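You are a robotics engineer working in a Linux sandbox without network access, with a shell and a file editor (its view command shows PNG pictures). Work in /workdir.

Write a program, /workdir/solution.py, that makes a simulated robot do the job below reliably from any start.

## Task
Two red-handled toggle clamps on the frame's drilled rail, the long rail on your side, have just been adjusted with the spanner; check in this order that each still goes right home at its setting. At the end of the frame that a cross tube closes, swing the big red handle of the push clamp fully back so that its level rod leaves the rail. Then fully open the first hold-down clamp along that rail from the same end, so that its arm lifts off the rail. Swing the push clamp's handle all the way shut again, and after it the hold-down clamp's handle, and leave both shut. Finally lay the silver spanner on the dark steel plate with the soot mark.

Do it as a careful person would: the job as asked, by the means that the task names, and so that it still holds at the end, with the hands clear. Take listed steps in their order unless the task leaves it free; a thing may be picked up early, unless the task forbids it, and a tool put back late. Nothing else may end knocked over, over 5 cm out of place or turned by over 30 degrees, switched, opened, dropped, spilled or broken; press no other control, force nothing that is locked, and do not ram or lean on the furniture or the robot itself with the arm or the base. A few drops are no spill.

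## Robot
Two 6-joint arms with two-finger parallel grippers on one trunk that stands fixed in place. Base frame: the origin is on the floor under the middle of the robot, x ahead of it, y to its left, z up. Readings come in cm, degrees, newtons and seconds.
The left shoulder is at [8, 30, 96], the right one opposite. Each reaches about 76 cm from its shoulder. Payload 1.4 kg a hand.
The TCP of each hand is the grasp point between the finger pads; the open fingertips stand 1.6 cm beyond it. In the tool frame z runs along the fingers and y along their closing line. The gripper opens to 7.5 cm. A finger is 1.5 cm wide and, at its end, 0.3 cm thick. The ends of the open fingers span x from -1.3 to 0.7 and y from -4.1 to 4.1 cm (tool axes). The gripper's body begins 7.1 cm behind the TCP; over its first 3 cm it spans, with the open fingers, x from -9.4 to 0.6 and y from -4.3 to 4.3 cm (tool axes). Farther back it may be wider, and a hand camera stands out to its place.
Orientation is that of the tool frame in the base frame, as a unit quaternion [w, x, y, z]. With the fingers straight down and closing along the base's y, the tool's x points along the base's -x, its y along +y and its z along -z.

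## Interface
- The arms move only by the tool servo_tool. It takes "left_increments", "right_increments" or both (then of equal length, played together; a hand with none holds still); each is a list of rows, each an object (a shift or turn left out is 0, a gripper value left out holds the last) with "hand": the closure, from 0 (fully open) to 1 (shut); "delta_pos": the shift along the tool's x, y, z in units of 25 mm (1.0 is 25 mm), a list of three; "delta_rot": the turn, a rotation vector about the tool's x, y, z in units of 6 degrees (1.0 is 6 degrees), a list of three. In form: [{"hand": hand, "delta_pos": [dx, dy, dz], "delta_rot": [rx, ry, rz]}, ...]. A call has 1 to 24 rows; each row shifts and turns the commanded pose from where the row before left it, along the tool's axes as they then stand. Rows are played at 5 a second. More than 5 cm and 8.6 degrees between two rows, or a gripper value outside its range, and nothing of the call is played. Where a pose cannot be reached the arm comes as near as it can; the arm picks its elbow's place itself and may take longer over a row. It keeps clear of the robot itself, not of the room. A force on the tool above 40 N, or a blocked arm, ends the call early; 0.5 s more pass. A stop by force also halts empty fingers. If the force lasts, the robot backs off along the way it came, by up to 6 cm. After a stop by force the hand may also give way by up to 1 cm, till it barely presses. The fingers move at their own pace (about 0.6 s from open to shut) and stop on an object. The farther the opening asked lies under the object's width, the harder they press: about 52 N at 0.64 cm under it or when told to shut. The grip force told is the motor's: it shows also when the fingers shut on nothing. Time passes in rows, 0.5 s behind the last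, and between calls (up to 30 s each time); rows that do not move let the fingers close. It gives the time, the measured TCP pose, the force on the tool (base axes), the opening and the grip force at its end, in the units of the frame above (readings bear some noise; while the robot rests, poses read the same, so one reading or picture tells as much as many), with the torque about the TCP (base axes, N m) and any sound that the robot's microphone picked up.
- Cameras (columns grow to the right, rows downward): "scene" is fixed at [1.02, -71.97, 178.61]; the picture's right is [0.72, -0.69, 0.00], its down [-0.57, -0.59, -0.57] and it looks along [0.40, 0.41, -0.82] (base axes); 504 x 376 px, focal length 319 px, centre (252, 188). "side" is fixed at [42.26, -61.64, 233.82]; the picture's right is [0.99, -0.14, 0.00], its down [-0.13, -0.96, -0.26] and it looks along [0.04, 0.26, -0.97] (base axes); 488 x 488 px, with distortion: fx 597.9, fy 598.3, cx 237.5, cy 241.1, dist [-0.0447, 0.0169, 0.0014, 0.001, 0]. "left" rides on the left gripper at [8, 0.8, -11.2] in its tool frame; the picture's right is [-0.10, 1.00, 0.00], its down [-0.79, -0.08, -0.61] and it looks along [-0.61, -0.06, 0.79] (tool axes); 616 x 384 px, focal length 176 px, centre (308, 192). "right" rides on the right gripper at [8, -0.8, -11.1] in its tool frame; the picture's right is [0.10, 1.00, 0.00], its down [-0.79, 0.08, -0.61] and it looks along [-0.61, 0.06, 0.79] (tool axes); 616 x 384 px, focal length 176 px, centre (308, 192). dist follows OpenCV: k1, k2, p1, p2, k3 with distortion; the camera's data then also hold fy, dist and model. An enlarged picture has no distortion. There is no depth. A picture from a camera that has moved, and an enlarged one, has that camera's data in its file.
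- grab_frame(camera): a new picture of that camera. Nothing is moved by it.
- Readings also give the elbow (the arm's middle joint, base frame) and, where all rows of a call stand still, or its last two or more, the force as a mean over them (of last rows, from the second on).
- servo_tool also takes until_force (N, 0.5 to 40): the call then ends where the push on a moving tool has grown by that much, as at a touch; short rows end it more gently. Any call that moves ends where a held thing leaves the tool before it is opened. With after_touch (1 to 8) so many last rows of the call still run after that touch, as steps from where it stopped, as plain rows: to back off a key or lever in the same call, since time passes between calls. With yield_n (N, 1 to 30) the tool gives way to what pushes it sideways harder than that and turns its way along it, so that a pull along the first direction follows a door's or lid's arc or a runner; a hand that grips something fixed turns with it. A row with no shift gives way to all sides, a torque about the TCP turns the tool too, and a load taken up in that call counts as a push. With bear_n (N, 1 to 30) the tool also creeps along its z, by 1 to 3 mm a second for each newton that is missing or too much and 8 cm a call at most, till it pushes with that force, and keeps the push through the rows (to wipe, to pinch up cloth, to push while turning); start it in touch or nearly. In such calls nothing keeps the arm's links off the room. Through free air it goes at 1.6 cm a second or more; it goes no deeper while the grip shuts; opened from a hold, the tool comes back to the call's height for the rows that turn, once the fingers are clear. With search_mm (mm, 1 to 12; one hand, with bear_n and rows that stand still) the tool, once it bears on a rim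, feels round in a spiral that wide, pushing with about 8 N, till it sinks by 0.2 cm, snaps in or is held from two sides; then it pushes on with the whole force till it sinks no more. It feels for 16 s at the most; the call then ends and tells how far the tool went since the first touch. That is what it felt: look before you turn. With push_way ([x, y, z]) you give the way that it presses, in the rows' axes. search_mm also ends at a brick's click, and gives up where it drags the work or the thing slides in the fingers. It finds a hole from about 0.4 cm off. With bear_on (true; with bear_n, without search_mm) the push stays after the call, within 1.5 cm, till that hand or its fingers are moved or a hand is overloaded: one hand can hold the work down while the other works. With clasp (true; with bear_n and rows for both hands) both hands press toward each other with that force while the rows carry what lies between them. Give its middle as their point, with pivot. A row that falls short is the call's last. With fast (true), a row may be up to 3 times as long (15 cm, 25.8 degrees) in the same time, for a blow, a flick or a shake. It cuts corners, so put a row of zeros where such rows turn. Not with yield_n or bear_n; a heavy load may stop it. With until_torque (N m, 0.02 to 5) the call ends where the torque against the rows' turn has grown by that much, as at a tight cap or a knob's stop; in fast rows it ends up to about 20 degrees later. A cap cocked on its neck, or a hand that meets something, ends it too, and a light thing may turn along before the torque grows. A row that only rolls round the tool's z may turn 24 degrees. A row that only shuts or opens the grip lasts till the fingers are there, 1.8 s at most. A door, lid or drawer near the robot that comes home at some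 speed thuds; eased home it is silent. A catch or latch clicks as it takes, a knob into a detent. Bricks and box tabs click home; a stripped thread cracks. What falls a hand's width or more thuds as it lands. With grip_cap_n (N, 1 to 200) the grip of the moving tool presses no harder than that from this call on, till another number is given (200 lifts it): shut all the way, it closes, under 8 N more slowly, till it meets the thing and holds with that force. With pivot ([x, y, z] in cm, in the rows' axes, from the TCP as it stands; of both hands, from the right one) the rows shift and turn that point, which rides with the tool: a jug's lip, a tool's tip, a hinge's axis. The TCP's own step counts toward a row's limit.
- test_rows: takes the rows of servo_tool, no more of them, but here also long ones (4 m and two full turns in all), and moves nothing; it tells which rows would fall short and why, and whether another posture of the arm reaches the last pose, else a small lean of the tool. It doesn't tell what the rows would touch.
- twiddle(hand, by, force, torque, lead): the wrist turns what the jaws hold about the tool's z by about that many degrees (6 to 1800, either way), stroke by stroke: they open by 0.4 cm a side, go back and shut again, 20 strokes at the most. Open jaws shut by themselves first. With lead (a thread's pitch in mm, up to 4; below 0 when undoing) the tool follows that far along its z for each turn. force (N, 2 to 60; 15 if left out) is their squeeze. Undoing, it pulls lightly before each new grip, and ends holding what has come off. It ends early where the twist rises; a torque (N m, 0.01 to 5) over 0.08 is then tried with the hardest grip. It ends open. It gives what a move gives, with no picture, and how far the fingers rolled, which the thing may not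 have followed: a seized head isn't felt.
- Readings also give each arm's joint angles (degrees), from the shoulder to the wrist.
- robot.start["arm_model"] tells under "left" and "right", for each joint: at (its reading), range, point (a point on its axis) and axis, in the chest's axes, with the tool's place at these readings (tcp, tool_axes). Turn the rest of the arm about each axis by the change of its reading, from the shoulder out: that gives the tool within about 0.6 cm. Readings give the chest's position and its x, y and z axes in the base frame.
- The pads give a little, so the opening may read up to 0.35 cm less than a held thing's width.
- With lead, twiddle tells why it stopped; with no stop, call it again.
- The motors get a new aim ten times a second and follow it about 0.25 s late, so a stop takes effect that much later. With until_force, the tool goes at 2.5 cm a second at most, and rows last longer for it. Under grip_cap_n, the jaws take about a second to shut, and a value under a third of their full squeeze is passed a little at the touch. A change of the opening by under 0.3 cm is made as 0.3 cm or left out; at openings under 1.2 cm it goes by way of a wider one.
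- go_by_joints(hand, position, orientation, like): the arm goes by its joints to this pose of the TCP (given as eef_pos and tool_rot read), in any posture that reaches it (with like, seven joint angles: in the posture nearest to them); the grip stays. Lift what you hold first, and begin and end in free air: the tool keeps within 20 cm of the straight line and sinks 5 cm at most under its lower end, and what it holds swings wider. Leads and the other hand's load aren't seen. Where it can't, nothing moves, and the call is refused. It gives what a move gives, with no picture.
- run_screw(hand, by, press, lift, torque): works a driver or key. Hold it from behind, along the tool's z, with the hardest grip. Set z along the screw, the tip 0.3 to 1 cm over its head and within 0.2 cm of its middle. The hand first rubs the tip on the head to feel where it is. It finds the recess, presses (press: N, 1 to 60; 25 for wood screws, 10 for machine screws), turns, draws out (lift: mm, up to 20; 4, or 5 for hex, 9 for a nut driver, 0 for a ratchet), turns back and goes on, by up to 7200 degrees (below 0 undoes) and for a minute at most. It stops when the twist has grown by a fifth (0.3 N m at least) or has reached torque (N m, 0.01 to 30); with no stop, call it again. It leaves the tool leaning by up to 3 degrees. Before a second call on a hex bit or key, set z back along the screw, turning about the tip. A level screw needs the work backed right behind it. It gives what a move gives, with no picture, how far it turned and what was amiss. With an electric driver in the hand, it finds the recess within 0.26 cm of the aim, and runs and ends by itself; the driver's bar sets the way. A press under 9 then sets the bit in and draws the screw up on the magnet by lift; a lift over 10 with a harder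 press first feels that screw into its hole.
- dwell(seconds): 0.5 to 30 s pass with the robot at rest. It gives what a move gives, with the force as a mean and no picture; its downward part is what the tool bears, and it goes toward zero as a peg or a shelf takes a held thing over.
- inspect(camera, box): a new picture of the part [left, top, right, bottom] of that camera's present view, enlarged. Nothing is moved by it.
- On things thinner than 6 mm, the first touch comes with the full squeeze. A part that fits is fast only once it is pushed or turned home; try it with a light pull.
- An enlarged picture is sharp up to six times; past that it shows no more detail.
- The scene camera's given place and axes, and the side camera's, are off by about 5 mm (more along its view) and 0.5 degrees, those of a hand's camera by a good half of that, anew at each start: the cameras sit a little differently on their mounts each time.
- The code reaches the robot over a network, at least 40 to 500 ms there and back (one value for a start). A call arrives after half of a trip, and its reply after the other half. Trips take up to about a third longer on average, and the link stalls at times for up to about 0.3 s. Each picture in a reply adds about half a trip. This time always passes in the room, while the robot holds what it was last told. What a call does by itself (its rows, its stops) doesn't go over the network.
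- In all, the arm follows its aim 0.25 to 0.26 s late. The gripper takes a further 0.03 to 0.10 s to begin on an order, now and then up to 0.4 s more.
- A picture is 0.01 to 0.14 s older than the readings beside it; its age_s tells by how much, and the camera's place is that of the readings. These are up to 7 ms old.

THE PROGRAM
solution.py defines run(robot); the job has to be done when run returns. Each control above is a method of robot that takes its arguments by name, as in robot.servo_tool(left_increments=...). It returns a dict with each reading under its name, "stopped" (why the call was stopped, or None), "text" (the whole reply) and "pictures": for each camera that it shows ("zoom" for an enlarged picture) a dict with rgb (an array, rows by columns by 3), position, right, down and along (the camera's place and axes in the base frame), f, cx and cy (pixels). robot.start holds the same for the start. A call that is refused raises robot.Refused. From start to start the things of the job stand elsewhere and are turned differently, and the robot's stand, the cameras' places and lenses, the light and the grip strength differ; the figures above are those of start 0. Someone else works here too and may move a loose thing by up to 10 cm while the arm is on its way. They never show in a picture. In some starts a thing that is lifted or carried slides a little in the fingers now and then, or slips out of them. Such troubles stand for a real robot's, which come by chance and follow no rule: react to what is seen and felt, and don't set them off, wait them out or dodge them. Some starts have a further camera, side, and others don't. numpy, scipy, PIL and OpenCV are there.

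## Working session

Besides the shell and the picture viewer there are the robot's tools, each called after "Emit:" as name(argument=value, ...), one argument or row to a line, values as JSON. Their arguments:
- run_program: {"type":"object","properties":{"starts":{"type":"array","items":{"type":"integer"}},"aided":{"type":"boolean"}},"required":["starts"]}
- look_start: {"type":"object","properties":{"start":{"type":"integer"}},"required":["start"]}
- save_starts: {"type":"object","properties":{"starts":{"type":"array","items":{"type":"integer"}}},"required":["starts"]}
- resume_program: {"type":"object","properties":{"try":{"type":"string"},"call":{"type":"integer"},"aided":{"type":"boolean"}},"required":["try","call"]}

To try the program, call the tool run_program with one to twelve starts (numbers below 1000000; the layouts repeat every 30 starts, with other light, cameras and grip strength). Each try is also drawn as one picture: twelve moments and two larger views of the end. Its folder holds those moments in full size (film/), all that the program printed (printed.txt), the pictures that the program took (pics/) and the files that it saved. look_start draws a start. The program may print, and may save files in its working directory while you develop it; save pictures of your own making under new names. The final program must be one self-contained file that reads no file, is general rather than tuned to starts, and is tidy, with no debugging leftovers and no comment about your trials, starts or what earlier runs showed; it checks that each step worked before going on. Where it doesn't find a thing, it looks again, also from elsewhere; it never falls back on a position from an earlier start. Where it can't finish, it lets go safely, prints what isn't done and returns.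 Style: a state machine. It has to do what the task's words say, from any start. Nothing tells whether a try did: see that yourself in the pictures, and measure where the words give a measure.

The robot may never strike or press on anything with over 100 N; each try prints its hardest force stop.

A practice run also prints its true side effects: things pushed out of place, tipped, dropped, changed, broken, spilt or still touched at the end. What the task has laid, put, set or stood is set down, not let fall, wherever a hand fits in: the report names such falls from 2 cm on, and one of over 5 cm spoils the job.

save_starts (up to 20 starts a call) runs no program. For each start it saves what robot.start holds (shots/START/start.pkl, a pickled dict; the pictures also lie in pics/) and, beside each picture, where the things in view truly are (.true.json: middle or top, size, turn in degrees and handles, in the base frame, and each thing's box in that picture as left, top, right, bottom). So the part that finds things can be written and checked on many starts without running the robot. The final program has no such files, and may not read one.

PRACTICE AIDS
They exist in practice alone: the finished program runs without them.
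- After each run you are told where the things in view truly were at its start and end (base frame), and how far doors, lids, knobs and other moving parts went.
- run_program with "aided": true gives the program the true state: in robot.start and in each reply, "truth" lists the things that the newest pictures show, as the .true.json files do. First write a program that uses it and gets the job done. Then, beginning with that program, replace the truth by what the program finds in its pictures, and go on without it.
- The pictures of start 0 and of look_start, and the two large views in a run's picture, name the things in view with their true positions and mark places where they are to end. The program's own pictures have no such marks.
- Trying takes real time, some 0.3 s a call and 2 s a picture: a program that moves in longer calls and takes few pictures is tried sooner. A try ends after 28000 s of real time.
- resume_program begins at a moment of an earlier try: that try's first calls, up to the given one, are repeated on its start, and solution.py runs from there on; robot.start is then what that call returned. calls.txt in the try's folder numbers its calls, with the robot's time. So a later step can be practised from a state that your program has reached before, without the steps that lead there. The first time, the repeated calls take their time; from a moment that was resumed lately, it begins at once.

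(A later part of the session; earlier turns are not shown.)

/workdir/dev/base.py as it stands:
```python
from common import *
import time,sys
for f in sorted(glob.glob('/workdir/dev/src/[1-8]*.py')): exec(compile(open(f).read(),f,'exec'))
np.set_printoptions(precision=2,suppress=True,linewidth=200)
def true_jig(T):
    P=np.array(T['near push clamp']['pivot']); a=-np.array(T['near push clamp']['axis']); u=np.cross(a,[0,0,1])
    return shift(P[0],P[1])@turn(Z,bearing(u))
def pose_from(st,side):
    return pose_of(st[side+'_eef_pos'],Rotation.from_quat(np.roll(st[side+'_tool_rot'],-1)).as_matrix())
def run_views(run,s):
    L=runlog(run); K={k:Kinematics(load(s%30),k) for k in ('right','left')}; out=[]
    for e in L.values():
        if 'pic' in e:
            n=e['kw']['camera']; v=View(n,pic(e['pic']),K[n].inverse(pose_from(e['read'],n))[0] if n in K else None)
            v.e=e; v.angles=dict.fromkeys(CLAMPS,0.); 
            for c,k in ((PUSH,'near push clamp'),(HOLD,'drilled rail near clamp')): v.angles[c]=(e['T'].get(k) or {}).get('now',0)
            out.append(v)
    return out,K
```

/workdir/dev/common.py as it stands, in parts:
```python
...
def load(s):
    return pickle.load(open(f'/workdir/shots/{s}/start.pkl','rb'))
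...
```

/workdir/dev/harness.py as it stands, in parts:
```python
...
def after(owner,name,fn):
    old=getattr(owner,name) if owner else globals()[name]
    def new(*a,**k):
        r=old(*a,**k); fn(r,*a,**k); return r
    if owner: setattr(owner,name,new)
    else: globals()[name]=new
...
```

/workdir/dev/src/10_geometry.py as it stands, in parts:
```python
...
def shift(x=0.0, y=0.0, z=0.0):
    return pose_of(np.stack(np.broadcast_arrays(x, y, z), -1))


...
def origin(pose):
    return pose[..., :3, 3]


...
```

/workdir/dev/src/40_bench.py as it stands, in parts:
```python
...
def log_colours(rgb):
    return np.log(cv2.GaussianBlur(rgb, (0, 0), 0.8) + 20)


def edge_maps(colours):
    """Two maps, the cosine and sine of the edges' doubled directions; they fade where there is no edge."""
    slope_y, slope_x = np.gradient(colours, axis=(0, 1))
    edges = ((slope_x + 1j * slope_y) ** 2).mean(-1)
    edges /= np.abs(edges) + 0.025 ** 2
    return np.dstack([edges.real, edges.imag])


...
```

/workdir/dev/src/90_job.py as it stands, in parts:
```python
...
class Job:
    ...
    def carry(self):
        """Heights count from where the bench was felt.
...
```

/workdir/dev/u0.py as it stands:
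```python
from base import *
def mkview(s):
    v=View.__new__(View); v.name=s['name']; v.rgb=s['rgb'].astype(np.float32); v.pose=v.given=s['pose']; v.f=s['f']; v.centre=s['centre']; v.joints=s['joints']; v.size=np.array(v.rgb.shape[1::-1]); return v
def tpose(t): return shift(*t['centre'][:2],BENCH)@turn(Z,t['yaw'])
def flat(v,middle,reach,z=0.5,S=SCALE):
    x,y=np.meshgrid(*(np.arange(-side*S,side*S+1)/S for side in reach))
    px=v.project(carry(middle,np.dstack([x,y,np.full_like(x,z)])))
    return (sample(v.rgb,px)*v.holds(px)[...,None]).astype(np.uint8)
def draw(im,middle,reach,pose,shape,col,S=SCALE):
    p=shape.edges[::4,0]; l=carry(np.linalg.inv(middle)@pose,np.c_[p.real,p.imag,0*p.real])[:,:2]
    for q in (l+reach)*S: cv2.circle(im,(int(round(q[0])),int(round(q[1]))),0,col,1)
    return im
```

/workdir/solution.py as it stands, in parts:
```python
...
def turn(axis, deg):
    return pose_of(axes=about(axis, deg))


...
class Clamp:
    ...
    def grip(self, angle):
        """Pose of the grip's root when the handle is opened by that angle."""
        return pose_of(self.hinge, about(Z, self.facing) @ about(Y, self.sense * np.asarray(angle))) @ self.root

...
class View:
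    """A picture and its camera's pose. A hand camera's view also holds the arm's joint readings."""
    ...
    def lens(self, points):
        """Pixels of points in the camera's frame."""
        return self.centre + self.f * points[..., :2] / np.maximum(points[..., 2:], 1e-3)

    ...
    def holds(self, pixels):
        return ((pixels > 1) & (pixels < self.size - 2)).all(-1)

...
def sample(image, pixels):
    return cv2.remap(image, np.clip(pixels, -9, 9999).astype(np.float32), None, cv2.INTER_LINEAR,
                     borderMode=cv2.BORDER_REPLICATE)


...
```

```bash
cd /workdir/dev; cat src/54_arm.py src/70_cell.py
```

```text
class Arm:
    """Moves one arm. Poses are true ones, but for commanded, which is in terms of the readings."""

    def __init__(self, robot, side):
        self.robot, self.side = robot, side
        self.model = Kinematics(robot.start, side)
        self.outward = np.sign(self.model.base[1])
        self.commanded = self.read(robot.start)
        self.first_view = View(side, robot.start['pictures'][side], self.joints)
        self.camera = np.linalg.inv(self.commanded) @ self.first_view.given

    def read(self, reply):
        quaternion = np.roll(reply[f'{self.side}_tool_rot'], -1)
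        pose = pose_of(reply[f'{self.side}_eef_pos'], Rotation.from_quat(quaternion).as_matrix())
        self.joints, self.opening = self.model.inverse(pose)[0], reply[f'{self.side}_grip_width']
        return pose

    @property
    def q(self):
        return self.joints + self.model.offsets

    @property
    def pose(self):
        return self.model.forward(self.q)

    @property
    def aim(self):
        return self.model.forward(self.model.inverse(self.commanded)[0] + self.model.offsets)

    def servo(self, rows, **options):
        reply = self.robot.servo_tool(**{f'{self.side}_increments': rows}, **options)
        pose = self.read(reply)
        cut_short = 'out of reach' in reply['text']
        if not reply['stopped'] and not cut_short:
            return True
        self.commanded = pose
        if not reply['stopped']:
            # Only a stop makes the commanded pose the measured one; here it has to be asked for.
            with suppress(self.robot.Refused):
                self.read(self.robot.go_by_joints(hand=self.side, position=reply[f'{self.side}_eef_pos'],
                                                  orientation=reply[f'{self.side}_tool_rot'],
                                                  like=reply[f'{self.side}_joint angles']))
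        return False

    def play(self, poses, pace=4.5):
        """Commands the poses one after another, at most pace cm a row; tells whether all rows ran."""
        rows, trail = [], [self.commanded]
        for q in self.model.limited(self.model.inverse(np.array(poses))[0]):
            step = gap(self.model.forward(q - self.model.offsets), trail[-1])
            count = int(max(norm(step[:3]) / pace, norm(step[3:]) / min(4 * pace, 8))) + 1
            for _ in range(count):
                inward = trail[-1][:3, :3].T / count
                rows.append({'delta_pos': (inward @ step[:3] / 2.5).tolist(),
                             'delta_rot': (inward @ step[3:] / 6).tolist()})
                trail.append(nudged(trail[-1], step / count))
        for first in range(0, len(rows), 24):
            if not self.servo(rows[first:first + 24]):
                return False
            self.commanded = trail[min(first + 24, len(rows))]
        return True

    def move(self, poses, pace=4.5):
        if not self.play(poses, pace):
            raise Setback(f'the {self.side} arm was stopped on its way')

    def settle(self, pose, within=0.2):
        """Goes straight to a pose nearby, and makes up for what friction and sag leave undone."""
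        for attempt in range(5):
            miss = gap(pose, self.pose)
            aim = nudged(self.aim, miss * (0.8 if attempt else 1))
            if norm(miss[:3]) < within and norm(miss[3:]) < 10 * within or norm(origin(aim - pose)) > 2:
                return
            self.move([aim], pace=1.2)

    def touch_down(self, pose):
        """Lowers the tool onto the surface expected at the pose, till the soft arm no longer follows its aim."""
        self.settle(shift(z=1.5) @ pose, within=0.3)
        heights = []
        while len(heights) < 14 and self.play([shift(z=-0.4) @ self.aim]):
            heights.append(self.pose[2, 3] - pose[2, 3])
            landed = len(heights) > 3 and heights[-4] - 0.35 < heights[-1] < 0.7
            if landed or heights[-1] < -1.5 or self.pose[2, 3] - self.aim[2, 3] > 1.3:
                self.move([shift(z=0.4) @ self.aim])
                return

    def set_fingers(self, opening, force=200):
        if not any(self.servo([{'hand': 1 - opening / 7.5}, {}, {}], grip_cap_n=force) for _ in range(3)):
            raise Setback(f'the {self.side} fingers were stopped')

    def relax(self):
        """Takes the load off whatever the hand holds or presses on."""
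        self.play([self.pose], pace=2)


# ---------------------------------------------------------------------------------------------
# The robot in its work cell
# ---------------------------------------------------------------------------------------------

REST_POSTURES = np.array([(yaw, *shape, 0, 0) for yaw in range(-90, 91, 15)
                          for shape in ((-35, 110, 45), (-60, 150, 5))], float)
LOOKING_POSTURES = np.random.default_rng(0).uniform((-80, -55, 30, -75, -75, -108), (80, 85, 160, 80, 75, 108),
                                                    (40000, 6))


class Cell:
    """The robot together with what it knows of the jig."""

    def __init__(self, robot):
        self.robot = robot
        self.arms = [Arm(robot, 'right'), Arm(robot, 'left')]
        self.cameras = {name: View(name, picture) for name, picture in robot.start['pictures'].items()
                        if name not in ('right', 'left')}
        self.calibration = self.worker = None
        self.calibrated = set()
        self.angles = dict.fromkeys(CLAMPS, 0.0)
        self.shut_sights = {}
        self.eyes = defaultdict(list)
        self.efforts, self.uses = Counter(), Counter()

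    @property
    def jig(self):
        return self.calibration and self.calibration.jig()

    # Getting about

    def room(self, arm, angles=None, alone=False):
        balls = [other.model.balls(other.q) for other in self.arms if other is not arm and not alone]
        if self.calibration:
            handles = np.concatenate([clamp.balls((angles or self.angles)[clamp]) for clamp in CLAMPS[:4]])
            balls.append(np.c_[carry(self.jig, handles[:, :3]), handles[:, 3]])
        return Room(arm.model, self.jig, np.concatenate(balls))

    def travel(self, arm, pose):
        way = self.room(arm).route(arm.q, arm.model.inverse(pose)[0])
        arm.move(arm.model.forward(np.r_[way, way[-1:]]))

    def lift(self, arm):
        """Takes the hand up to the clamps' height, after a step aside that frees it from whatever is near."""
        arm.set_fingers(2)
        steps = np.array([length * about(Z, way)[:, X] for length, way in product((0, 4, 8), range(0, 360, 20))])
        rise = (0, 0, max(99 - arm.pose[2, 3], 0))
        ways = pose_of(np.r_[np.linspace(steps / 5, steps, 5), np.linspace(steps, steps + rise, 6)]) @ arm.pose
        costs = self.room(arm).strain(ways, spare=5).mean(0) + norm(steps) / 100
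        if not any(arm.play(ways[:, choice]) for choice in np.argsort(costs)[:5]):
            raise Setback(f'the {arm.side} hand does not come free')

    def rest(self, arm, points, always=False):
        """Folds the arm up where it hides the points least, unless it is out of the cameras' way as it is."""
        def openness(q):
            lines = [np.linspace(points, origin(camera.pose), 50).reshape(-1, 3) for camera in self.cameras.values()]
            gaps = [np.clip(ball_distance(line, arm.model.balls(q)).min(-1), -5, 5) for line in lines]
            return sum(gap * (1 if name == 'scene' else 0.2) for name, gap in zip(self.cameras, gaps))

        if always or openness(arm.q) < 3:
            poses = arm.model.forward(REST_POSTURES)
            costs = (20 * self.room(arm).strain(poses) - openness(REST_POSTURES) + norm(REST_POSTURES - arm.q) / 100
                     + (arm.outward * REST_POSTURES[:, 0] < 0))
            self.travel(arm, poses[costs.argmin()])

    def engage(self, arm):
        """Makes the arm ready for work, with the other one folded away to its own side."""
        for other in self.arms:
            if other is not arm and (other.outward * other.q[0] < 20 or other.q[1] > -20):
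                self.travel(other, other.model.forward(np.r_[30 * other.outward, REST_POSTURES[0, 1:]]))
        if arm not in self.calibrated:
            self.calibrate(arm)
        self.worker = arm

    def viewpoints(self, arm, points):
        """For each of LOOKING_POSTURES, the hand camera's place and which of the points it shows."""
        cameras, view = arm.model.forward(LOOKING_POSTURES) @ arm.camera, arm.first_view
        seen = carry(np.linalg.inv(cameras), points)
        inside = view.holds(view.lens(seen * [1.25, 1.25, 1])) & view.shows(view.lens(seen) + [0, 0.08 * view.f])
        return origin(cameras), inside & (seen[..., 2] > 8)

    def take_viewpoint(self, arm, merits):
        postures = LOOKING_POSTURES[np.argsort(-merits)[:500]]
        postures = postures[self.room(arm).clearance(postures) > 5]
        if not len(postures):
            raise Setback(f'the {arm.side} hand has no place to look from')
        self.travel(arm, arm.model.forward(postures[0]))

    def staleness(self, eyes, thing):
        """For each place, how often the thing has been looked at from near there."""
        return sum(norm(eyes - eye) < 12 for eye in self.eyes[thing][-4:])

    def peer(self, arm, points, thing):
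        """A view from close over the points, from a fresh place."""
        eyes, shown = self.viewpoints(arm, points)
        lines = eyes - points.mean(0)
        self.take_viewpoint(arm, 5 * shown.mean(1) + 3 * lines[:, 2] / norm(lines) - np.abs(norm(lines) - 26) / 20
                            - norm(LOOKING_POSTURES - arm.q) / 400 - self.staleness(eyes, thing))
        view = self.whole_view(arm.side)
        self.eyes[thing].append(origin(view.pose))
        return view

    # Taking pictures

    def view_of(self, name, picture):
        view = View(name, picture, next((arm.joints for arm in self.arms if arm.side == name), None))
        if self.calibration:
            view.pose = self.calibration.camera(view)
        return view

    def whole_view(self, name):
        """A new picture; a fixed camera's is taken as an enlargement, which has no distortion."""
        if name not in self.cameras:
            return self.view_of(name, self.robot.grab_frame(camera=name)['pictures'][name])
        box = [0, 0, *self.cameras[name].size.tolist()]
        return self.view_of(name, self.robot.inspect(camera=name, box=box)['pictures']['zoom'])

    def enlarge(self, view, points):
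        """A sharp view of the part of a camera's view that holds the points; none if it holds none."""
        pixels = view.project(points)
        if not view.holds(pixels).any():
            return []
        low, high = np.maximum(pixels.min(0) - 15, 0), np.minimum(pixels.max(0) + 15, view.size)
        reply = self.robot.inspect(camera=view.name, box=[int(n) for n in (*low, *high)])
        return [self.view_of(view.name, reply['pictures']['zoom'])]

    def grip_points(self, clamp, angles=None):
        """Points of the clamp's grip at these angles, or all along its travel."""
        angles = np.linspace(0, clamp.travel, 5) if angles is None else np.atleast_1d(angles)
        return carry(self.jig, clamp.vertices(angles)[:, [0, 3, 24, 27, 36]].reshape(-1, 3))

    # Learning where things are

    def adopt(self, calibration):
        self.calibration = calibration
        for arm in self.arms:
            arm.model.offsets = calibration.offsets(arm.side) if calibration else np.zeros(6)

    def observe(self, views, least, target):
        matches = self.calibration.observe(views, self.angles, least, target)
        self.adopt(self.calibration)
        return matches

    def relearn(self, earlier, views):
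        """Adds the views to an earlier calibration; tells how well each grip matches in each of them.

        A poor match at the beginning would mislead all later ones, so each view is tried as the first.
        """
        outcomes = []
        for first in range(len(views)):
            calibration = copy(earlier)
            matches = [calibration.observe([view], self.angles, 2) for view in views[first:] + views[:first]]
            outcomes.append((np.array([[match[clamp] for clamp in CLAMPS] for match in matches]), calibration))
        matches, calibration = max(outcomes, key=lambda outcome: outcome[0].sum())
        self.adopt(calibration)
        return matches

    def find_jig(self, views):
        """Starts the calibration from the guess at the jig that matches most grips in the views."""
        best = 1.4
        for jig in [jig for view in views for jig in guess_jig(view)]:
            calibration = Calibration(jig, self.cameras, {arm.side: arm.model for arm in self.arms})
            score = sum(sum(calibration.observe([view], self.angles, 1.4).values()) for view in views)
            if score > best:
                best, self.calibration = score, calibration
        return self.calibration is not None

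    def forget_jig(self):
        self.adopt(None)
        self.calibrated.clear()

    def calibrate(self, arm):
        """Looks at the grips from postures that differ much, to learn the arm's offsets.

        The jig's far half is much like its near one, so it takes five grips to be sure which is which.
        """
        grips = np.array([self.grip_points(clamp, angle).mean(0) for clamp, angle in self.angles.items()])
        eyes, shown = self.viewpoints(arm, grips)
        ranges = np.where(shown, norm(grips - eyes[:, None]), np.inf)
        fitting = (((ranges < 65).sum(1) >= 4) * (eyes[:, 2] > grips[:, 2].max() + 6)
                   * np.clip((42 - ranges.min(1)) / 14, 0, 1))
        novelty, wanted = 1 / (1 + norm(LOOKING_POSTURES - arm.q)) + shown.sum(1), []
        earlier, views = self.calibration, []
        arm.set_fingers(2)
        for look in range(14):
            self.take_viewpoint(arm, fitting * novelty * (1 + 2 * (ranges[:, wanted] < 40).any(1)))
            views.append(self.whole_view(arm.side))
            matches = self.relearn(earlier, views)
            good, confirmed = matches.any(1).sum(), (matches > 0.5).any(0)
            if good >= 8 and confirmed.sum() >= 5:
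                break
            wanted = ~confirmed if look > 2 and confirmed.sum() < 5 else []
            apart = norm((LOOKING_POSTURES - arm.q) * [2, 1, 1, 1, 1, 0.7])
            novelty = np.minimum(novelty, apart) if look else apart
        if good < 4 or confirmed.sum() < 5:
            raise Setback(f"the {arm.side} hand's camera does not show the clamps where they should be")
        self.calibrated.add(arm)

    def note_shut_clamps(self):
        """Notes how each fixed camera sees the shut handles; later angles are measured from that."""
        for arm in self.arms:
            self.rest(arm, np.r_[self.grip_points(PUSH, 0), self.grip_points(HOLD, 0)])
        for camera, clamp in product(self.cameras.values(), (PUSH, HOLD)):
            for view in self.enlarge(camera, self.grip_points(clamp)):
                self.observe([view], 0.6, clamp)
                sight, covariance, _ = self.calibration.expect(view)
                covariance = block_diag(covariance, 0) + np.diag([0.1, 0.1, 0, 0, 0, 0, 0.01])
                fit = fit_grips([view], sight, covariance, {clamp: 0}, None)
                if fit.matches[clamp] > 0.5:
                    self.shut_sights[view.name, clamp] = motion(fit.change) @ sight

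    def look_from_the_side(self, arm, clamp):
        """Reads the handle's angle with the hand's camera, from along the line of its hinge."""
        points = self.grip_points(clamp)
        eyes, shown = self.viewpoints(arm, points)
        lines = eyes - points.mean(0)
        self.take_viewpoint(arm, 5 * shown.mean(1) + 3 * np.abs(lines @ self.jig[:3, Y]) / norm(lines)
                            - np.abs(norm(lines) - 20) / 20 - self.staleness(eyes, clamp))
        whole = self.whole_view(arm.side)
        self.eyes[clamp].append(origin(whole.pose))
        return [read_angle(view, *self.calibration.expect(view)[:2], clamp) for view in self.enlarge(whole, points)]

    def measure(self, clamp):
        """Looks how far the handle is open: with the fixed cameras, and with a hand's if they leave doubt."""
        for arm in self.arms:
            with suppress(Setback):
                self.rest(arm, self.grip_points(clamp, self.angles[clamp]))
        steady = np.diag(np.repeat((0.03, 0.005), 3) ** 2)
        readings = [read_angle(view, self.shut_sights[name, clamp], steady, clamp)
                    for name, camera in self.cameras.items() if (name, clamp) in self.shut_sights
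                    for view in self.enlarge(camera, self.grip_points(clamp))]
        for _ in range(3):
            if not any(match > 0.6 and variance < 4 for _, variance, match in readings):
                readings += self.look_from_the_side(self.worker, clamp)
        angles, variances, matches = np.reshape(readings, (-1, 3)).T
        if not any(matches > 0.45):
            raise Setback(f"the {clamp.name}'s handle is not in sight")
        trusted = matches > max(0.45, matches.max() - 0.25)
        self.angles[clamp] = float(np.clip(np.average(angles, weights=trusted / variances), 0, clamp.travel))
        return self.angles[clamp]

    def bench_guesses(self, arm, shape, hint):
        """Where to look for a thing: where it was last, where the fixed cameras show it, then all along the bench."""
        if hint is not None:
            yield hint
        middle = self.jig @ shift(*SIDE_BENCH, BENCH)
        stations = middle @ shift(SIDE_BENCH_REACH[0] * np.array([0, -0.6, 0.6]))
        self.rest(arm, origin(stations))
        found = [find_shape(view, shape, middle, SIDE_BENCH_REACH) for camera in self.cameras.values()
                 for view in self.enlarge(camera, patch(middle, np.add(SIDE_BENCH_REACH, 4)))]
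        yield from (pose for score, pose in sorted(found, key=lambda match: -match[0]) if score > 0.4 * GOOD_MATCH)
        yield from np.r_[stations, stations]

    def look_closely(self, arm, shape, guess):
        """The score and pose of the best match near a guess. One that lies well off it is looked at once more."""
        for _ in range(2):
            middle = pose_of(origin(guess), self.jig[:3, :3])
            whole = self.peer(arm, patch(middle, (10, 10)), shape)
            view, = self.enlarge(whole, patch(middle, (20, 20))) or [whole]
            score, guess = find_shape(view, shape, middle, (18, 18))
            if score < 0.8 * GOOD_MATCH or norm(origin(guess - middle)) < 5:
                return score, guess
        return 0, guess

    def locate(self, arm, shape, hint=None):
        """The thing's pose on the bench. A doubtful match counts only where it was expected or no better one shows."""
        self.eyes[shape].clear()
        best, pose = GOOD_MATCH, None
        for guess in self.bench_guesses(arm, shape, hint):
            score, found = self.look_closely(arm, shape, guess)
            expected = hint is not None and norm(gap(found, hint) / np.repeat((3, 15), 3)) < 1
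            if score > (0.8 * GOOD_MATCH if expected else SURE_MATCH):
                return found
            if score > best:
                best, pose = score, found
        if pose is None:
            raise Setback(f'the {shape.name} is not in sight')
        return pose

    # Working a clamp

    def plan_stroke(self, clamp, start, end, stiff):
        """The easiest arm and stroke. A kind of stroke that had to be repeated gives way to others."""
        strokes, awkward = zip(*possible_strokes(clamp, start, end, stiff))
        angles = np.linspace(start, max(end, 0), 6)
        tools = self.jig @ np.array([stroke.tool(angles) for stroke in strokes])
        costs = []
        for arm in self.arms:
            rooms = [self.room(arm, {**self.angles, clamp: angle}, alone=True) for angle in angles]
            strains = [room.strain(tools[:, i], touching=True) for i, room in enumerate(rooms)]
            strains += [rooms[i].strain(tools[:, i] @ shift(z=-STAND_OFF), touching=True) for i in (0, -1)]
            worst = np.max(strains, 0)
            repeats = np.array([max(self.uses[arm, stroke.kind()] - 1, 0) for stroke in strokes])
            cost = worst + np.mean(strains, 0) + awkward + 0.2 * repeats + 0.4 * (arm not in self.calibrated)
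            costs.append(np.where(worst < 1.3, cost, np.inf))
        side, choice = np.unravel_index(np.argmin(costs), np.shape(costs))
        if np.isinf(costs[side][choice]):
            raise Setback(f"neither hand reaches the {clamp.name}'s handle")
        return self.arms[side], strokes[choice]

    def approach(self, arm, stroke):
        """Brings the open fingers before the grip and takes a last look at it."""
        arm.set_fingers(stroke.width() + FINGER_PLAY)
        self.travel(arm, self.jig @ stroke.tool(stroke.start) @ shift(z=-STAND_OFF))
        view = self.whole_view(arm.side)
        self.observe([view] + self.enlarge(view, self.grip_points(stroke.clamp, stroke.start)), 0.6, stroke.clamp)

    def take_hold(self, arm, stroke, squeeze):
        """Shuts the fingers round the grip; tells whether they hold something of its width."""
        tool = self.jig @ stroke.tool(stroke.start)
        arm.settle(tool @ shift(z=-STAND_OFF + 1), within=0.4)
        arm.settle(tool)
        arm.set_fingers(0, squeeze)
        return -0.4 < arm.opening - stroke.width() < (0.3 if stroke.roll else 0.6)

    def work(self, clamp, goal):
        """Moves the handle toward the goal with one hold on it; tells whether it was pushed till it stood."""
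        start, brink = self.angles[clamp], clamp.stiff
        stiff = brink > 0 and start < (brink - 2 if goal else brink + 9)
        effort = min(self.efforts[clamp, goal, stiff], 3)
        end = goal if not stiff else brink + 11 + 2 * effort if goal else -10 - 2 * effort
        arm, stroke = self.plan_stroke(clamp, start, end, stiff)
        self.engage(arm)
        self.uses[arm, stroke.kind()] += 1
        self.approach(arm, stroke)
        try:
            if not self.take_hold(arm, stroke, 200 if stiff else 32 + 6 * effort):
                raise Setback(f"the fingers missed the {clamp.name}'s grip")
            self.efforts[clamp, goal, stiff] += 1
            if stiff:
                lever_over(arm, stroke, self.jig, 7 + 2 * effort)
            return not stiff and swing(arm, stroke, self.jig, clamp.force + effort)
        finally:
            arm.relax()
            self.angles[clamp] = stroke.angle_at(origin(np.linalg.inv(self.jig) @ arm.pose))
            arm.set_fingers(stroke.width() + FINGER_PLAY)
            arm.move([arm.pose @ shift(z=-STAND_OFF)], pace=1.5)
```

```bash
cd /workdir/dev; cat > x1.py <<'E'
from u0 import *
import pickle
D=[]
for f in sorted(glob.glob('/workdir/runs/042_*/carry.pkl')):
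    for i,d in enumerate(pickle.load(open(f,'rb'))):
        d['name']=f.split('start')[1][:6]+'_%d'%i; D.append(d)
def pitch(t): return np.degrees(np.arcsin(np.clip((t['foot_top_z'][1]-t['foot_top_z'][0]-1.1)/21.5,-1,1)))
if __name__=='__main__':
    print(D[0]['shots'][0][1])
    for d in D:
        g=d['grip']; tip=origin(g@shift(0.2,0,1.6))
        print(d['name'],d['force'],'tip x %.1f'%tip[0],'lean %.0f'%np.degrees(np.arcsin(-g[2,0])),'w',d['w'],[(round(s[1].get('tilt',0)),round(pitch(s[1])),round(s[1]['foot_top_z'][0]-76,1)) for s in d['shots']])
E
python3 x1.py
```

```text
{'name': 'spanner', 'centre': [24.9, -54.0, 76.5], 'size': [21.5, 3.9, 1.1], 'yaw': 104.0, 'tilt': 1, 'foot_top_z': [75.7, 77.2], 'handles': [[25.0, -53.9, 76.5]]}
150000_0 200 tip x 5.5 lean 36 w 2.09 [(1, 1, -0.3), (3, 3, 1.1), (3, 3, 1.1), (4, 4, 0.9)]
150000_1 6 tip x 2.0 lean 22 w 1.8 [(1, 1, -0.2), (7, 7, 0.0), (10, 10, 0.0), (11, 11, 0.0), (11, 11, 0.0)]
150000_2 6 tip x 2.0 lean 30 w 1.76 [(1, 1, -0.3), (0, 1, 1.5), (0, 1, 1.5), (1, 1, 1.5)]
150000_3 200 tip x -5.0 lean 36 w 1.58 [(1, 1, -0.2), (1, 0, 2.3), (1, 1, 2.3), (1, 0, 2.4)]
150000_4 6 tip x -3.0 lean 30 w 1.69 [(1, 1, -0.2), (8, 8, -0.3), (8, 9, -0.3), (9, 9, -0.3)]
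150000_5 6 tip x -3.0 lean 36 w 1.73 [(1, 1, -0.2), (12, 12, -0.3), (12, 12, -0.3), (13, 13, -0.3)]
150000_6 6 tip x 4.0 lean 30 w 1.91 [(1, 1, -0.2), (7, 7, 0.0), (8, 8, 0.0), (7, 7, 0.0)]
150000_7 6 tip x -3.0 lean 30 w 1.69 [(1, 1, -0.2), (12, 12, -0.3), (12, 13, -0.3), (13, 13, -0.2)]
150000_8 6 tip x 5.5 lean 0 w 1.98 [(1, 1, -0.2), (7, 7, 0.0), (6, 6, 0.0), (7, 7, 0.0)]
150000_9 200 tip x -5.0 lean 30 w 1.58 [(1, 1, -0.2), (2, 1, 2.3), (2, 1, 2.4), (2, 1, 2.3)]
150000_10 200 tip x 5.5 lean 12 w 1.94 [(1, 1, -0.2), (1, 1, 1.4), (1, 1, 1.5), (1, 1, 1.5)]
150000_11 6 tip x 5.5 lean 0 w 2.05 [(1, 1, -0.2), (8, 8, 0.0), (8, 9, 0.0), (9, 9, 0.0)]
180015_0 6 tip x -3.0 lean -12 w 1.7 [(1, 1, -0.2), (10, 10, -0.2), (10, 10, -0.2), (10, 10, -0.2)]
180015_1 200 tip x -5.5 lean 0 w 1.63 [(1, 1, -0.2), (1, 1, 2.0), (1, 1, 2.4), (1, 1, 2.4)]
180015_2 6 tip x -3.0 lean 36 w 1.7 [(1, 1, -0.2), (12, 12, -0.2), (12, 12, -0.2), (13, 13, -0.2)]
180015_3 200 tip x 2.0 lean 12 w 1.7 [(1, 1, -0.2), (1, 1, 1.8), (1, 1, 1.9), (1, 1, 1.9)]
180015_4 6 tip x -5.0 lean 22 w 1.67 [(1, 1, -0.2), (11, 11, -0.2), (11, 12, -0.2), (11, 12, -0.2)]
180015_5 200 tip x 0.0 lean 22 w 1.67 [(1, 1, -0.2), (1, 1, 1.8), (1, 1, 1.9), (1, 1, 1.9)]
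180015_6 200 tip x -5.0 lean 22 w 1.56 [(1, 1, -0.2), (1, 1, 2.4), (1, 1, 2.5), (1, 1, 2.6)]
180015_7 200 tip x -5.0 lean 30 w 1.6 [(1, 1, -0.2), (1, 1, 2.0), (1, 1, 1.9), (1, 1, 2.0)]
180015_8 200 tip x 0.0 lean -12 w 1.7 [(1, 1, -0.2), (2, 2, 2.2), (2, 2, 2.3), (2, 2, 2.3)]
180015_9 200 tip x -3.0 lean 30 w 1.63 [(1, 1, -0.2), (2, 2, 1.7), (1, 1, 1.9), (1, 1, 1.8)]
180015_10 200 tip x 4.0 lean 0 w 1.84 [(1, 1, -0.2), (1, 1, 2.4), (1, 1, 2.5), (1, 1, 2.5)]
180015_11 200 tip x 2.0 lean 22 w 1.77 [(3, 1, -0.2), (2, 1, 1.9), (3, 1, 1.9), (3, 1, 1.8)]
207028_0 200 tip x -5.0 lean 36 w 1.61 [(1, 1, -0.2), (1, 1, 1.8), (1, 1, 2.0), (1, 1, 2.3)]
207028_1 200 tip x -3.0 lean -12 w 1.64 [(1, 1, -0.2), (2, 2, 2.1), (2, 2, 2.0), (2, 2, 2.2)]
207028_2 200 tip x 5.5 lean 0 w 2.01 [(1, 1, -0.2), (8, 8, 0.0), (8, 8, 0.0), (8, 8, 0.0)]
207028_3 200 tip x -3.0 lean 12 w 1.64 [(1, 1, -0.2), (2, 1, 1.5), (2, 1, 1.6), (2, 1, 1.8), (2, 1, 1.7)]
207028_4 200 tip x 0.0 lean -12 w 1.71 [(1, 1, -0.2), (1, 1, 2.0), (2, 1, 2.1), (2, 2, 2.0)]
207028_5 200 tip x -3.0 lean -12 w 1.64 [(1, 1, -0.2), (1, 1, 1.3), (1, 1, 1.4), (1, 1, 1.3)]
207028_6 200 tip x 0.0 lean 0 w 1.71 [(1, 1, -0.2), (1, 1, 2.0), (1, 1, 2.1), (1, 1, 2.1)]
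207028_7 6 tip x 0.0 lean 0 w 2.48 [(1, 1, -0.2)]
207028_8 6 tip x -3.0 lean 0 w 1.71 [(1, 1, -0.2), (9, 9, -0.2), (10, 10, -0.2), (9, 9, -0.2), (9, 9, -0.2)]
207028_9 200 tip x -5.0 lean 30 w 1.58 [(1, 1, -0.2), (1, 1, 2.5), (1, 1, 2.5), (1, 1, 2.5)]
207028_10 200 tip x -5.0 lean 12 w 1.58 [(2, 1, -0.2), (0, 0, 1.8), (0, 1, 1.8), (1, 0, 1.9), (1, 0, 2.0)]
207028_11 200 tip x 4.0 lean 12 w 1.86 [(1, 1, -0.2), (1, 1, 2.2), (1, 1, 2.3), (1, 1, 2.3), (1, 1, 2.3)]
216021_0 200 tip x 3.0 lean 22 w 1.79 [(2, 1, -0.4), (1, 0, 2.8), (0, 0, 2.8)]
216021_1 6 tip x 3.0 lean 36 w 1.92 [(1, 1, -0.2)]
216021_2 200 tip x 0.0 lean 22 w 1.7 [(1, 1, -0.2), (2, 2, 1.1)]
216021_3 6 tip x -2.0 lean 22 w 1.73 [(1, 1, -0.2), (0, 0, 2.7)]
216021_4 200 tip x 0.0 lean 22 w 1.7 [(1, 1, -0.2), (3, 3, 0.9)]
216021_5 200 tip x 0.0 lean 30 w 1.66 [(1, 1, -0.2), (3, 2, 1.7), (2, 2, 2.2)]
216021_6 6 tip x -4.0 lean 30 w 1.66 [(1, 1, -0.2), (8, 8, -0.2), (12, 12, -0.2)]
216021_7 6 tip x -5.5 lean 22 w 1.66 [(1, 1, -0.2), (10, 10, -0.2), (10, 10, -0.2)]
216021_8 6 tip x 3.0 lean 36 w 1.82 [(1, 1, -0.2), (7, 7, -0.1)]
216021_9 200 tip x 0.0 lean -12 w 1.7 [(1, 1, -0.2), (2, 1, 2.7), (2, 1, 2.7)]
216021_10 6 tip x -4.0 lean 36 w 1.66 [(1, 1, -0.2), (10, 10, -0.2), (10, 10, -0.2)]
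216021_11 200 tip x -4.0 lean 36 w 1.63 [(1, 1, -0.2), (1, 1, 1.1), (1, 1, 1.1)]
225007_0 200 tip x 3.0 lean 12 w 1.85 [(2, 1, -0.4), (2, 2, 1.7), (2, 2, 1.8), (2, 2, 1.8)]
225007_1 200 tip x -5.0 lean 12 w 1.6 [(1, 1, -0.2), (1, 1, 2.3), (1, 1, 2.3)]
225007_2 6 tip x -5.0 lean 0 w 1.65 [(1, 1, -0.2), (10, 10, -0.2), (10, 10, -0.2), (10, 10, -0.2)]
225007_3 200 tip x -5.0 lean 0 w 1.62 [(1, 1, -0.2), (2, 2, 2.1), (2, 2, 2.2)]
225007_4 6 tip x 3.0 lean 30 w 1.93 [(1, 1, -0.2)]
225007_5 200 tip x -5.0 lean -12 w 1.62 [(1, 1, -0.2), (1, 1, 2.2), (1, 1, 2.1), (2, 2, 1.9)]
225007_6 200 tip x 0.0 lean 30 w 1.68 [(1, 1, -0.2), (1, 1, 2.4), (1, 1, 2.4), (1, 1, 2.5), (1, 1, 2.4)]
225007_7 200 tip x 4.0 lean 12 w 1.93 [(1, 1, -0.2), (2, 1, 2.1), (1, 1, 2.7), (1, 1, 2.7)]
225007_8 200 tip x -3.0 lean 22 w 1.62 [(1, 1, -0.2), (1, 1, 2.2), (1, 1, 2.4), (1, 1, 2.3)]
225007_9 200 tip x 2.0 lean 22 w 1.79 [(1, 1, -0.2), (1, 1, 2.6), (1, 1, 2.7), (0, 1, 2.7)]
225007_10 6 tip x 0.0 lean -12 w 1.74 [(1, 1, -0.2), (1, 1, 2.2), (1, 1, 2.2), (1, 1, 2.3)]
225007_11 200 tip x -5.5 lean 0 w 1.62 [(1, 1, -0.2), (1, 1, 2.7), (1, 1, 2.7)]
```

```bash
cd /workdir/dev; cat > x2.py <<'E'
from x1 import *
names=sys.argv[1:]
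rows=[]
for n in names:
    d=[d for d in D if d['name']==n][0]
    rows.append(np.hstack([d['shots'][0][0],d['shots'][1][0]]))
cv2.imwrite('/workdir/v/p.png',np.vstack(rows)[...,::-1])
E
python3 x2.py 150000_1 150000_3 150000_4 207028_2
```

```text
(no output)
```

View /workdir/v/p.png

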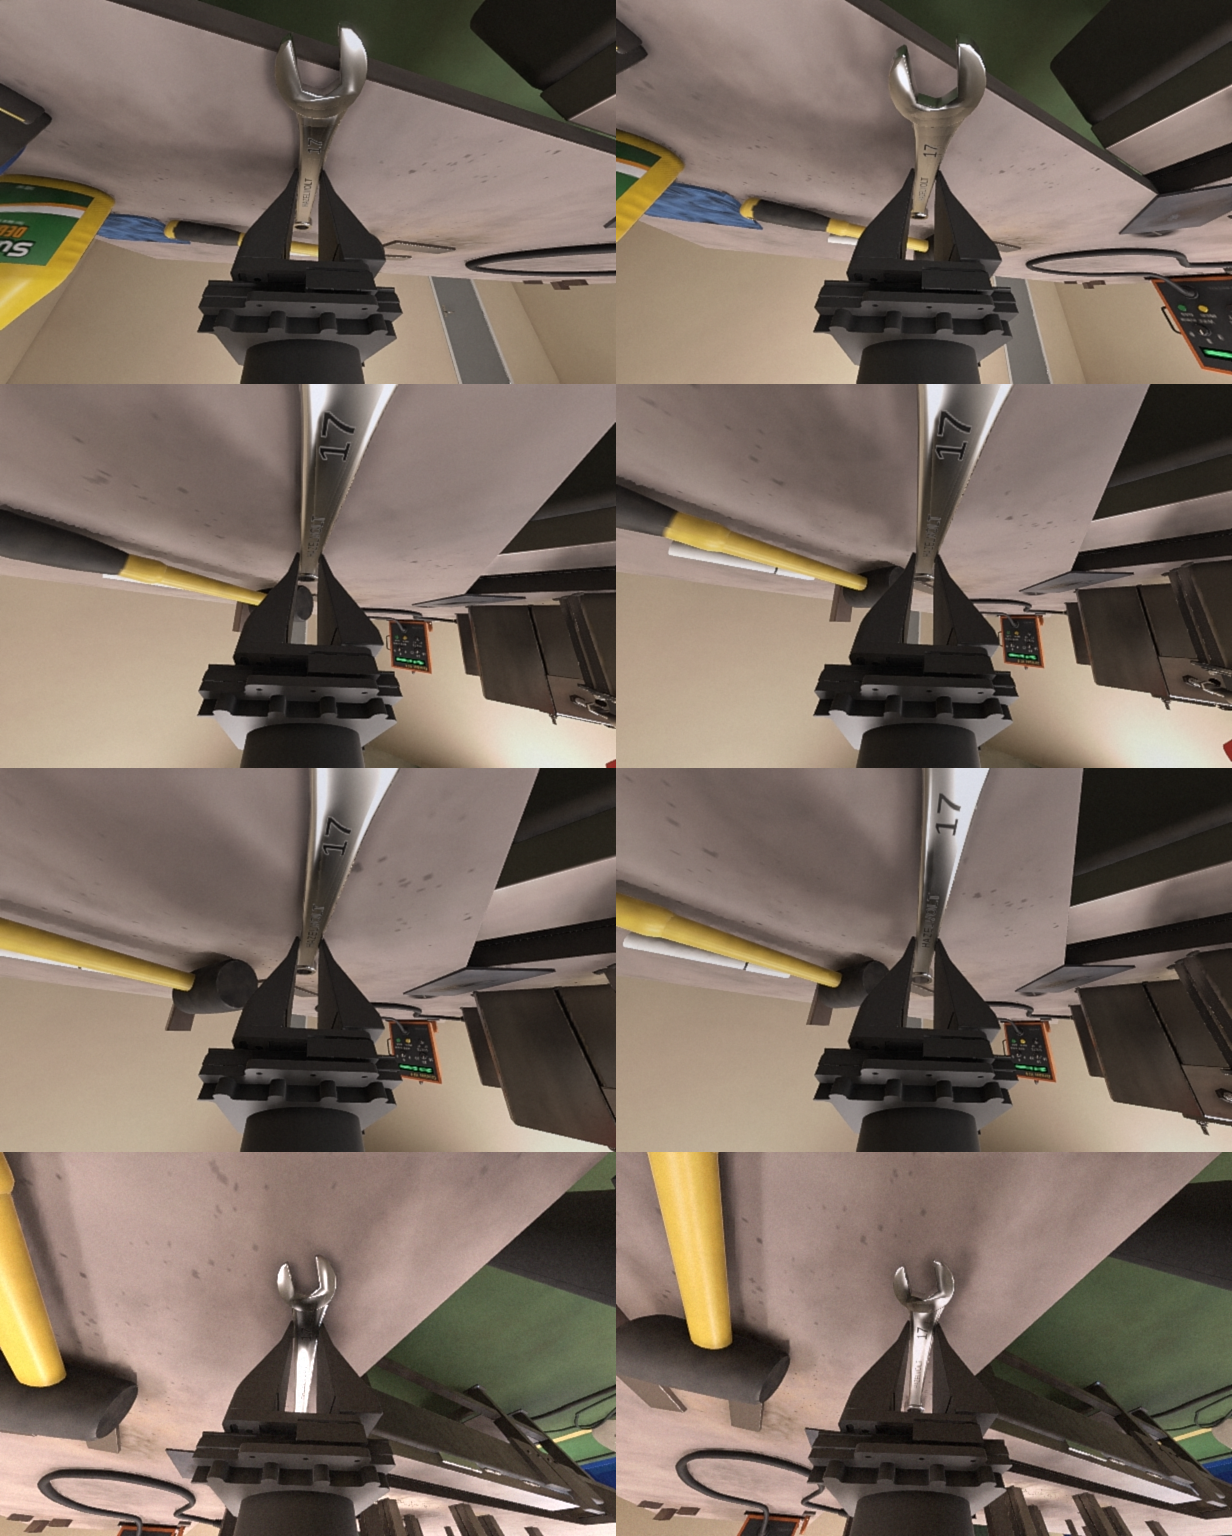

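```bash
cd /workdir/dev; cmp final_037.py ../solution.py && echo same; cat > x3.py <<'E'
from x1 import *
def mk(d,rgb):
    v=View.__new__(View); v.name='right'; v.rgb=rgb.astype(np.float32); v.f=d['f']; v.centre=d['centre']; v.joints=0; v.size=np.array(v.rgb.shape[1::-1]); return v
A=np.arange(-20,21)
def scores(before,after,camera,grip,half=2.0,far=False):
    tips=origin(grip@shift(0.2,0,1.6)); eye=grip@camera
    s=np.sign(eye[0,3]-tips[0])
    x,y=np.meshgrid(np.linspace(tips[0]+s*2,s*11,60),np.linspace(-half,half,41))
    pts=np.dstack([x,y,0*x+0.5]).reshape(-1,3)
    piv=shift(tips[0],0,0.4)
    px=before.lens(carry(np.linalg.inv(eye)@piv@turn(Y,A)@np.linalg.inv(piv),pts))
    ok=before.holds(px)&before.holds(px[20])
    a=sample(edge_maps(log_colours(before.rgb)).astype(np.float32),px[20:21]); b=sample(edge_maps(log_colours(after.rgb)).astype(np.float32),px)
    return ((a*b).sum(-1)*ok).sum(1)/np.sqrt(((a*a).sum(-1)*ok).sum(1)*((b*b).sum(-1)*ok).sum(1)+1e-6)
if __name__=='__main__':
  for d in D:
    out=[]
    for s in d['shots'][1:]:
        sc=scores(mk(d,d['shots'][0][0]),mk(d,s[0]),d['camera'],d['grip'])
        out.append('%2d:%3d %.2f/%.2f'%(round(pitch(s[1])),A[sc.argmax()],sc.max(),sc[17:24].max()))
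    g=d['grip']
    print('%-10s %4.1f %3.0f'%(d['name'],origin(g@shift(0.2,0,1.6))[0],np.degrees(np.arcsin(-g[2,0]))),' | '.join(out))
E
python3 x3.py
```

```text
same
150000_0    5.5  36  3:  0 0.73/0.73 |  3:  0 0.68/0.68 |  4: -1 0.68/0.68
150000_1    2.0  22  7: -6 0.43/0.33 | 10: -9 0.40/0.26 | 11:-10 0.40/0.25 | 11:-10 0.38/0.25
150000_2    2.0  30  1:  1 0.71/0.71 |  1:  1 0.71/0.71 |  1:  1 0.72/0.72
150000_3   -5.0  36  0:  0 0.77/0.77 |  1:  0 0.76/0.76 |  0:  0 0.74/0.74
150000_4   -3.0  30  8:  8 0.59/0.51 |  9:  9 0.58/0.49 |  9: 10 0.56/0.47
150000_5   -3.0  36 12: 12 0.48/0.36 | 12: 13 0.47/0.37 | 13: 13 0.49/0.36
150000_6    4.0  30  7: -5 0.41/0.30 |  8: -5 0.42/0.31 |  7: -5 0.44/0.33
150000_7   -3.0  30 12: 14 0.51/0.41 | 13: 14 0.49/0.39 | 13: 16 0.51/0.39
150000_8    5.5   0  7: -4 0.68/0.68 |  6: -4 0.70/0.69 |  7: -5 0.67/0.66
150000_9   -5.0  30  1:  0 0.67/0.67 |  1:  0 0.67/0.67 |  1:  0 0.62/0.62
150000_10   5.5  12  1:  0 0.80/0.80 |  1:  0 0.78/0.78 |  1:  0 0.78/0.78
150000_11   5.5   0  8: -6 0.48/0.44 |  9: -6 0.47/0.43 |  9: -7 0.45/0.41
180015_0   -3.0 -12 10:  6 0.72/0.70 | 10:  6 0.70/0.69 | 10:  6 0.71/0.69
180015_1   -5.5   0  1:  0 0.48/0.48 |  1:  0 0.41/0.41 |  1:  0 0.38/0.38
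180015_2   -3.0  36 12: 14 0.52/0.42 | 12: 14 0.52/0.43 | 13: 15 0.52/0.44
180015_3    2.0  12  1:  0 0.93/0.93 |  1:  0 0.91/0.91 |  1:  0 0.91/0.91
180015_4   -5.0  22 11: 10 0.61/0.59 | 12: 11 0.62/0.59 | 12: 11 0.61/0.58
180015_5    0.0  22  1:  0 0.67/0.67 |  1:  0 0.64/0.64 |  1:  0 0.62/0.62
180015_6   -5.0  22  1:  0 0.90/0.90 |  1:  0 0.88/0.88 |  1:  0 0.88/0.88
180015_7   -5.0  30  1:  0 0.79/0.79 |  1:  1 0.75/0.75 |  1:  1 0.75/0.75
180015_8    0.0 -12  2:  0 0.81/0.81 |  2:  0 0.80/0.80 |  2:  0 0.79/0.79
180015_9   -3.0  30  2:  1 0.76/0.76 |  1:  1 0.76/0.76 |  1:  1 0.78/0.78
180015_10   4.0   0  1:  0 0.84/0.84 |  1:  0 0.83/0.83 |  1:  0 0.81/0.81
180015_11   2.0  22  1:  0 0.76/0.76 |  1:  0 0.74/0.74 |  1:  0 0.73/0.73
207028_0   -5.0  36  1:  0 0.71/0.71 |  1:  0 0.67/0.67 |  1:  0 0.52/0.52
207028_1   -3.0 -12  2:  0 0.77/0.77 |  2:  0 0.78/0.78 |  2:  0 0.76/0.76
207028_2    5.5   0  8: -8 0.36/0.33 |  8: 10 0.30/0.29 |  8: 17 0.31/0.29
207028_3   -3.0  12  1:  0 0.83/0.83 |  1:  0 0.81/0.81 |  1:  0 0.80/0.80 |  1:  0 0.78/0.78
207028_4    0.0 -12  1:  0 0.78/0.78 |  1:  0 0.78/0.78 |  2:  0 0.78/0.78
207028_5   -3.0 -12  1:  0 0.86/0.86 |  1:  0 0.83/0.83 |  1:  0 0.80/0.80
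207028_6    0.0   0  1:  0 0.86/0.86 |  1:  0 0.85/0.85 |  1:  0 0.83/0.83
207028_7    0.0   0 
207028_8   -3.0   0  9:  6 0.68/0.63 | 10:  7 0.65/0.60 |  9:  7 0.66/0.60 |  9:  7 0.67/0.61
207028_9   -5.0  30  1:  0 0.71/0.71 |  1:  0 0.69/0.69 |  1:  0 0.69/0.69
207028_10  -5.0  12  0:  0 0.79/0.79 |  1:  0 0.78/0.78 |  0:  0 0.78/0.78 |  0:  0 0.76/0.76
207028_11   4.0  12  1:  0 0.72/0.72 |  1: -1 0.61/0.61 |  1:  0 0.40/0.40 |  1: -1 0.37/0.37
216021_0    3.0  22  0:  0 0.72/0.72 |  0:  0 0.64/0.64
216021_1    3.0  36 
216021_2    0.0  22  2:  0 0.77/0.77
216021_3   -2.0  22  0: -1 0.54/0.54
216021_4    0.0  22  3:  0 0.75/0.75
216021_5    0.0  30  2:  0 0.50/0.50 |  2:  0 0.50/0.50
216021_6   -4.0  30  8: 10 0.36/0.15 | 12: 17 0.29/0.08
216021_7   -5.5  22 10:  6 0.39/0.32 | 10:  6 0.37/0.29
216021_8    3.0  36  7:-17 0.52/0.37
216021_9    0.0 -12  1:  0 0.85/0.85 |  1:  0 0.85/0.85
216021_10  -4.0  36 10:  7 0.40/0.17 | 10:  7 0.40/0.15
216021_11  -4.0  36  1:  0 0.70/0.70 |  1:  0 0.65/0.65
225007_0    3.0  12  2:  2 0.51/0.51 |  2:  1 0.51/0.51 |  2:  0 0.52/0.52
225007_1   -5.0  12  1:  0 0.84/0.84 |  1:  0 0.80/0.80
225007_2   -5.0   0 10:  4 0.62/0.62 | 10:  6 0.64/0.62 | 10:  7 0.63/0.62
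225007_3   -5.0   0  2:  0 0.87/0.87 |  2:  0 0.84/0.84
225007_4    3.0  30 
225007_5   -5.0 -12  1:  0 0.83/0.83 |  1:  1 0.81/0.81 |  2:  0 0.78/0.78
225007_6    0.0  30  1:  0 0.70/0.70 |  1:  0 0.66/0.66 |  1:  0 0.63/0.63 |  1:  0 0.63/0.63
225007_7    4.0  12  1:  0 0.78/0.78 |  1:  0 0.77/0.77 |  1:  0 0.73/0.73
225007_8   -3.0  22  1:  0 0.82/0.82 |  1:  0 0.82/0.82 |  1:  0 0.74/0.74
225007_9    2.0  22  1:  0 0.77/0.77 |  1:  0 0.76/0.76 |  1:  0 0.74/0.74
225007_10   0.0 -12  1:  0 0.87/0.87 |  1:  0 0.87/0.87 |  1:  0 0.82/0.82
225007_11  -5.5   0  1:  0 0.53/0.53 |  1:  0 0.47/0.47
```

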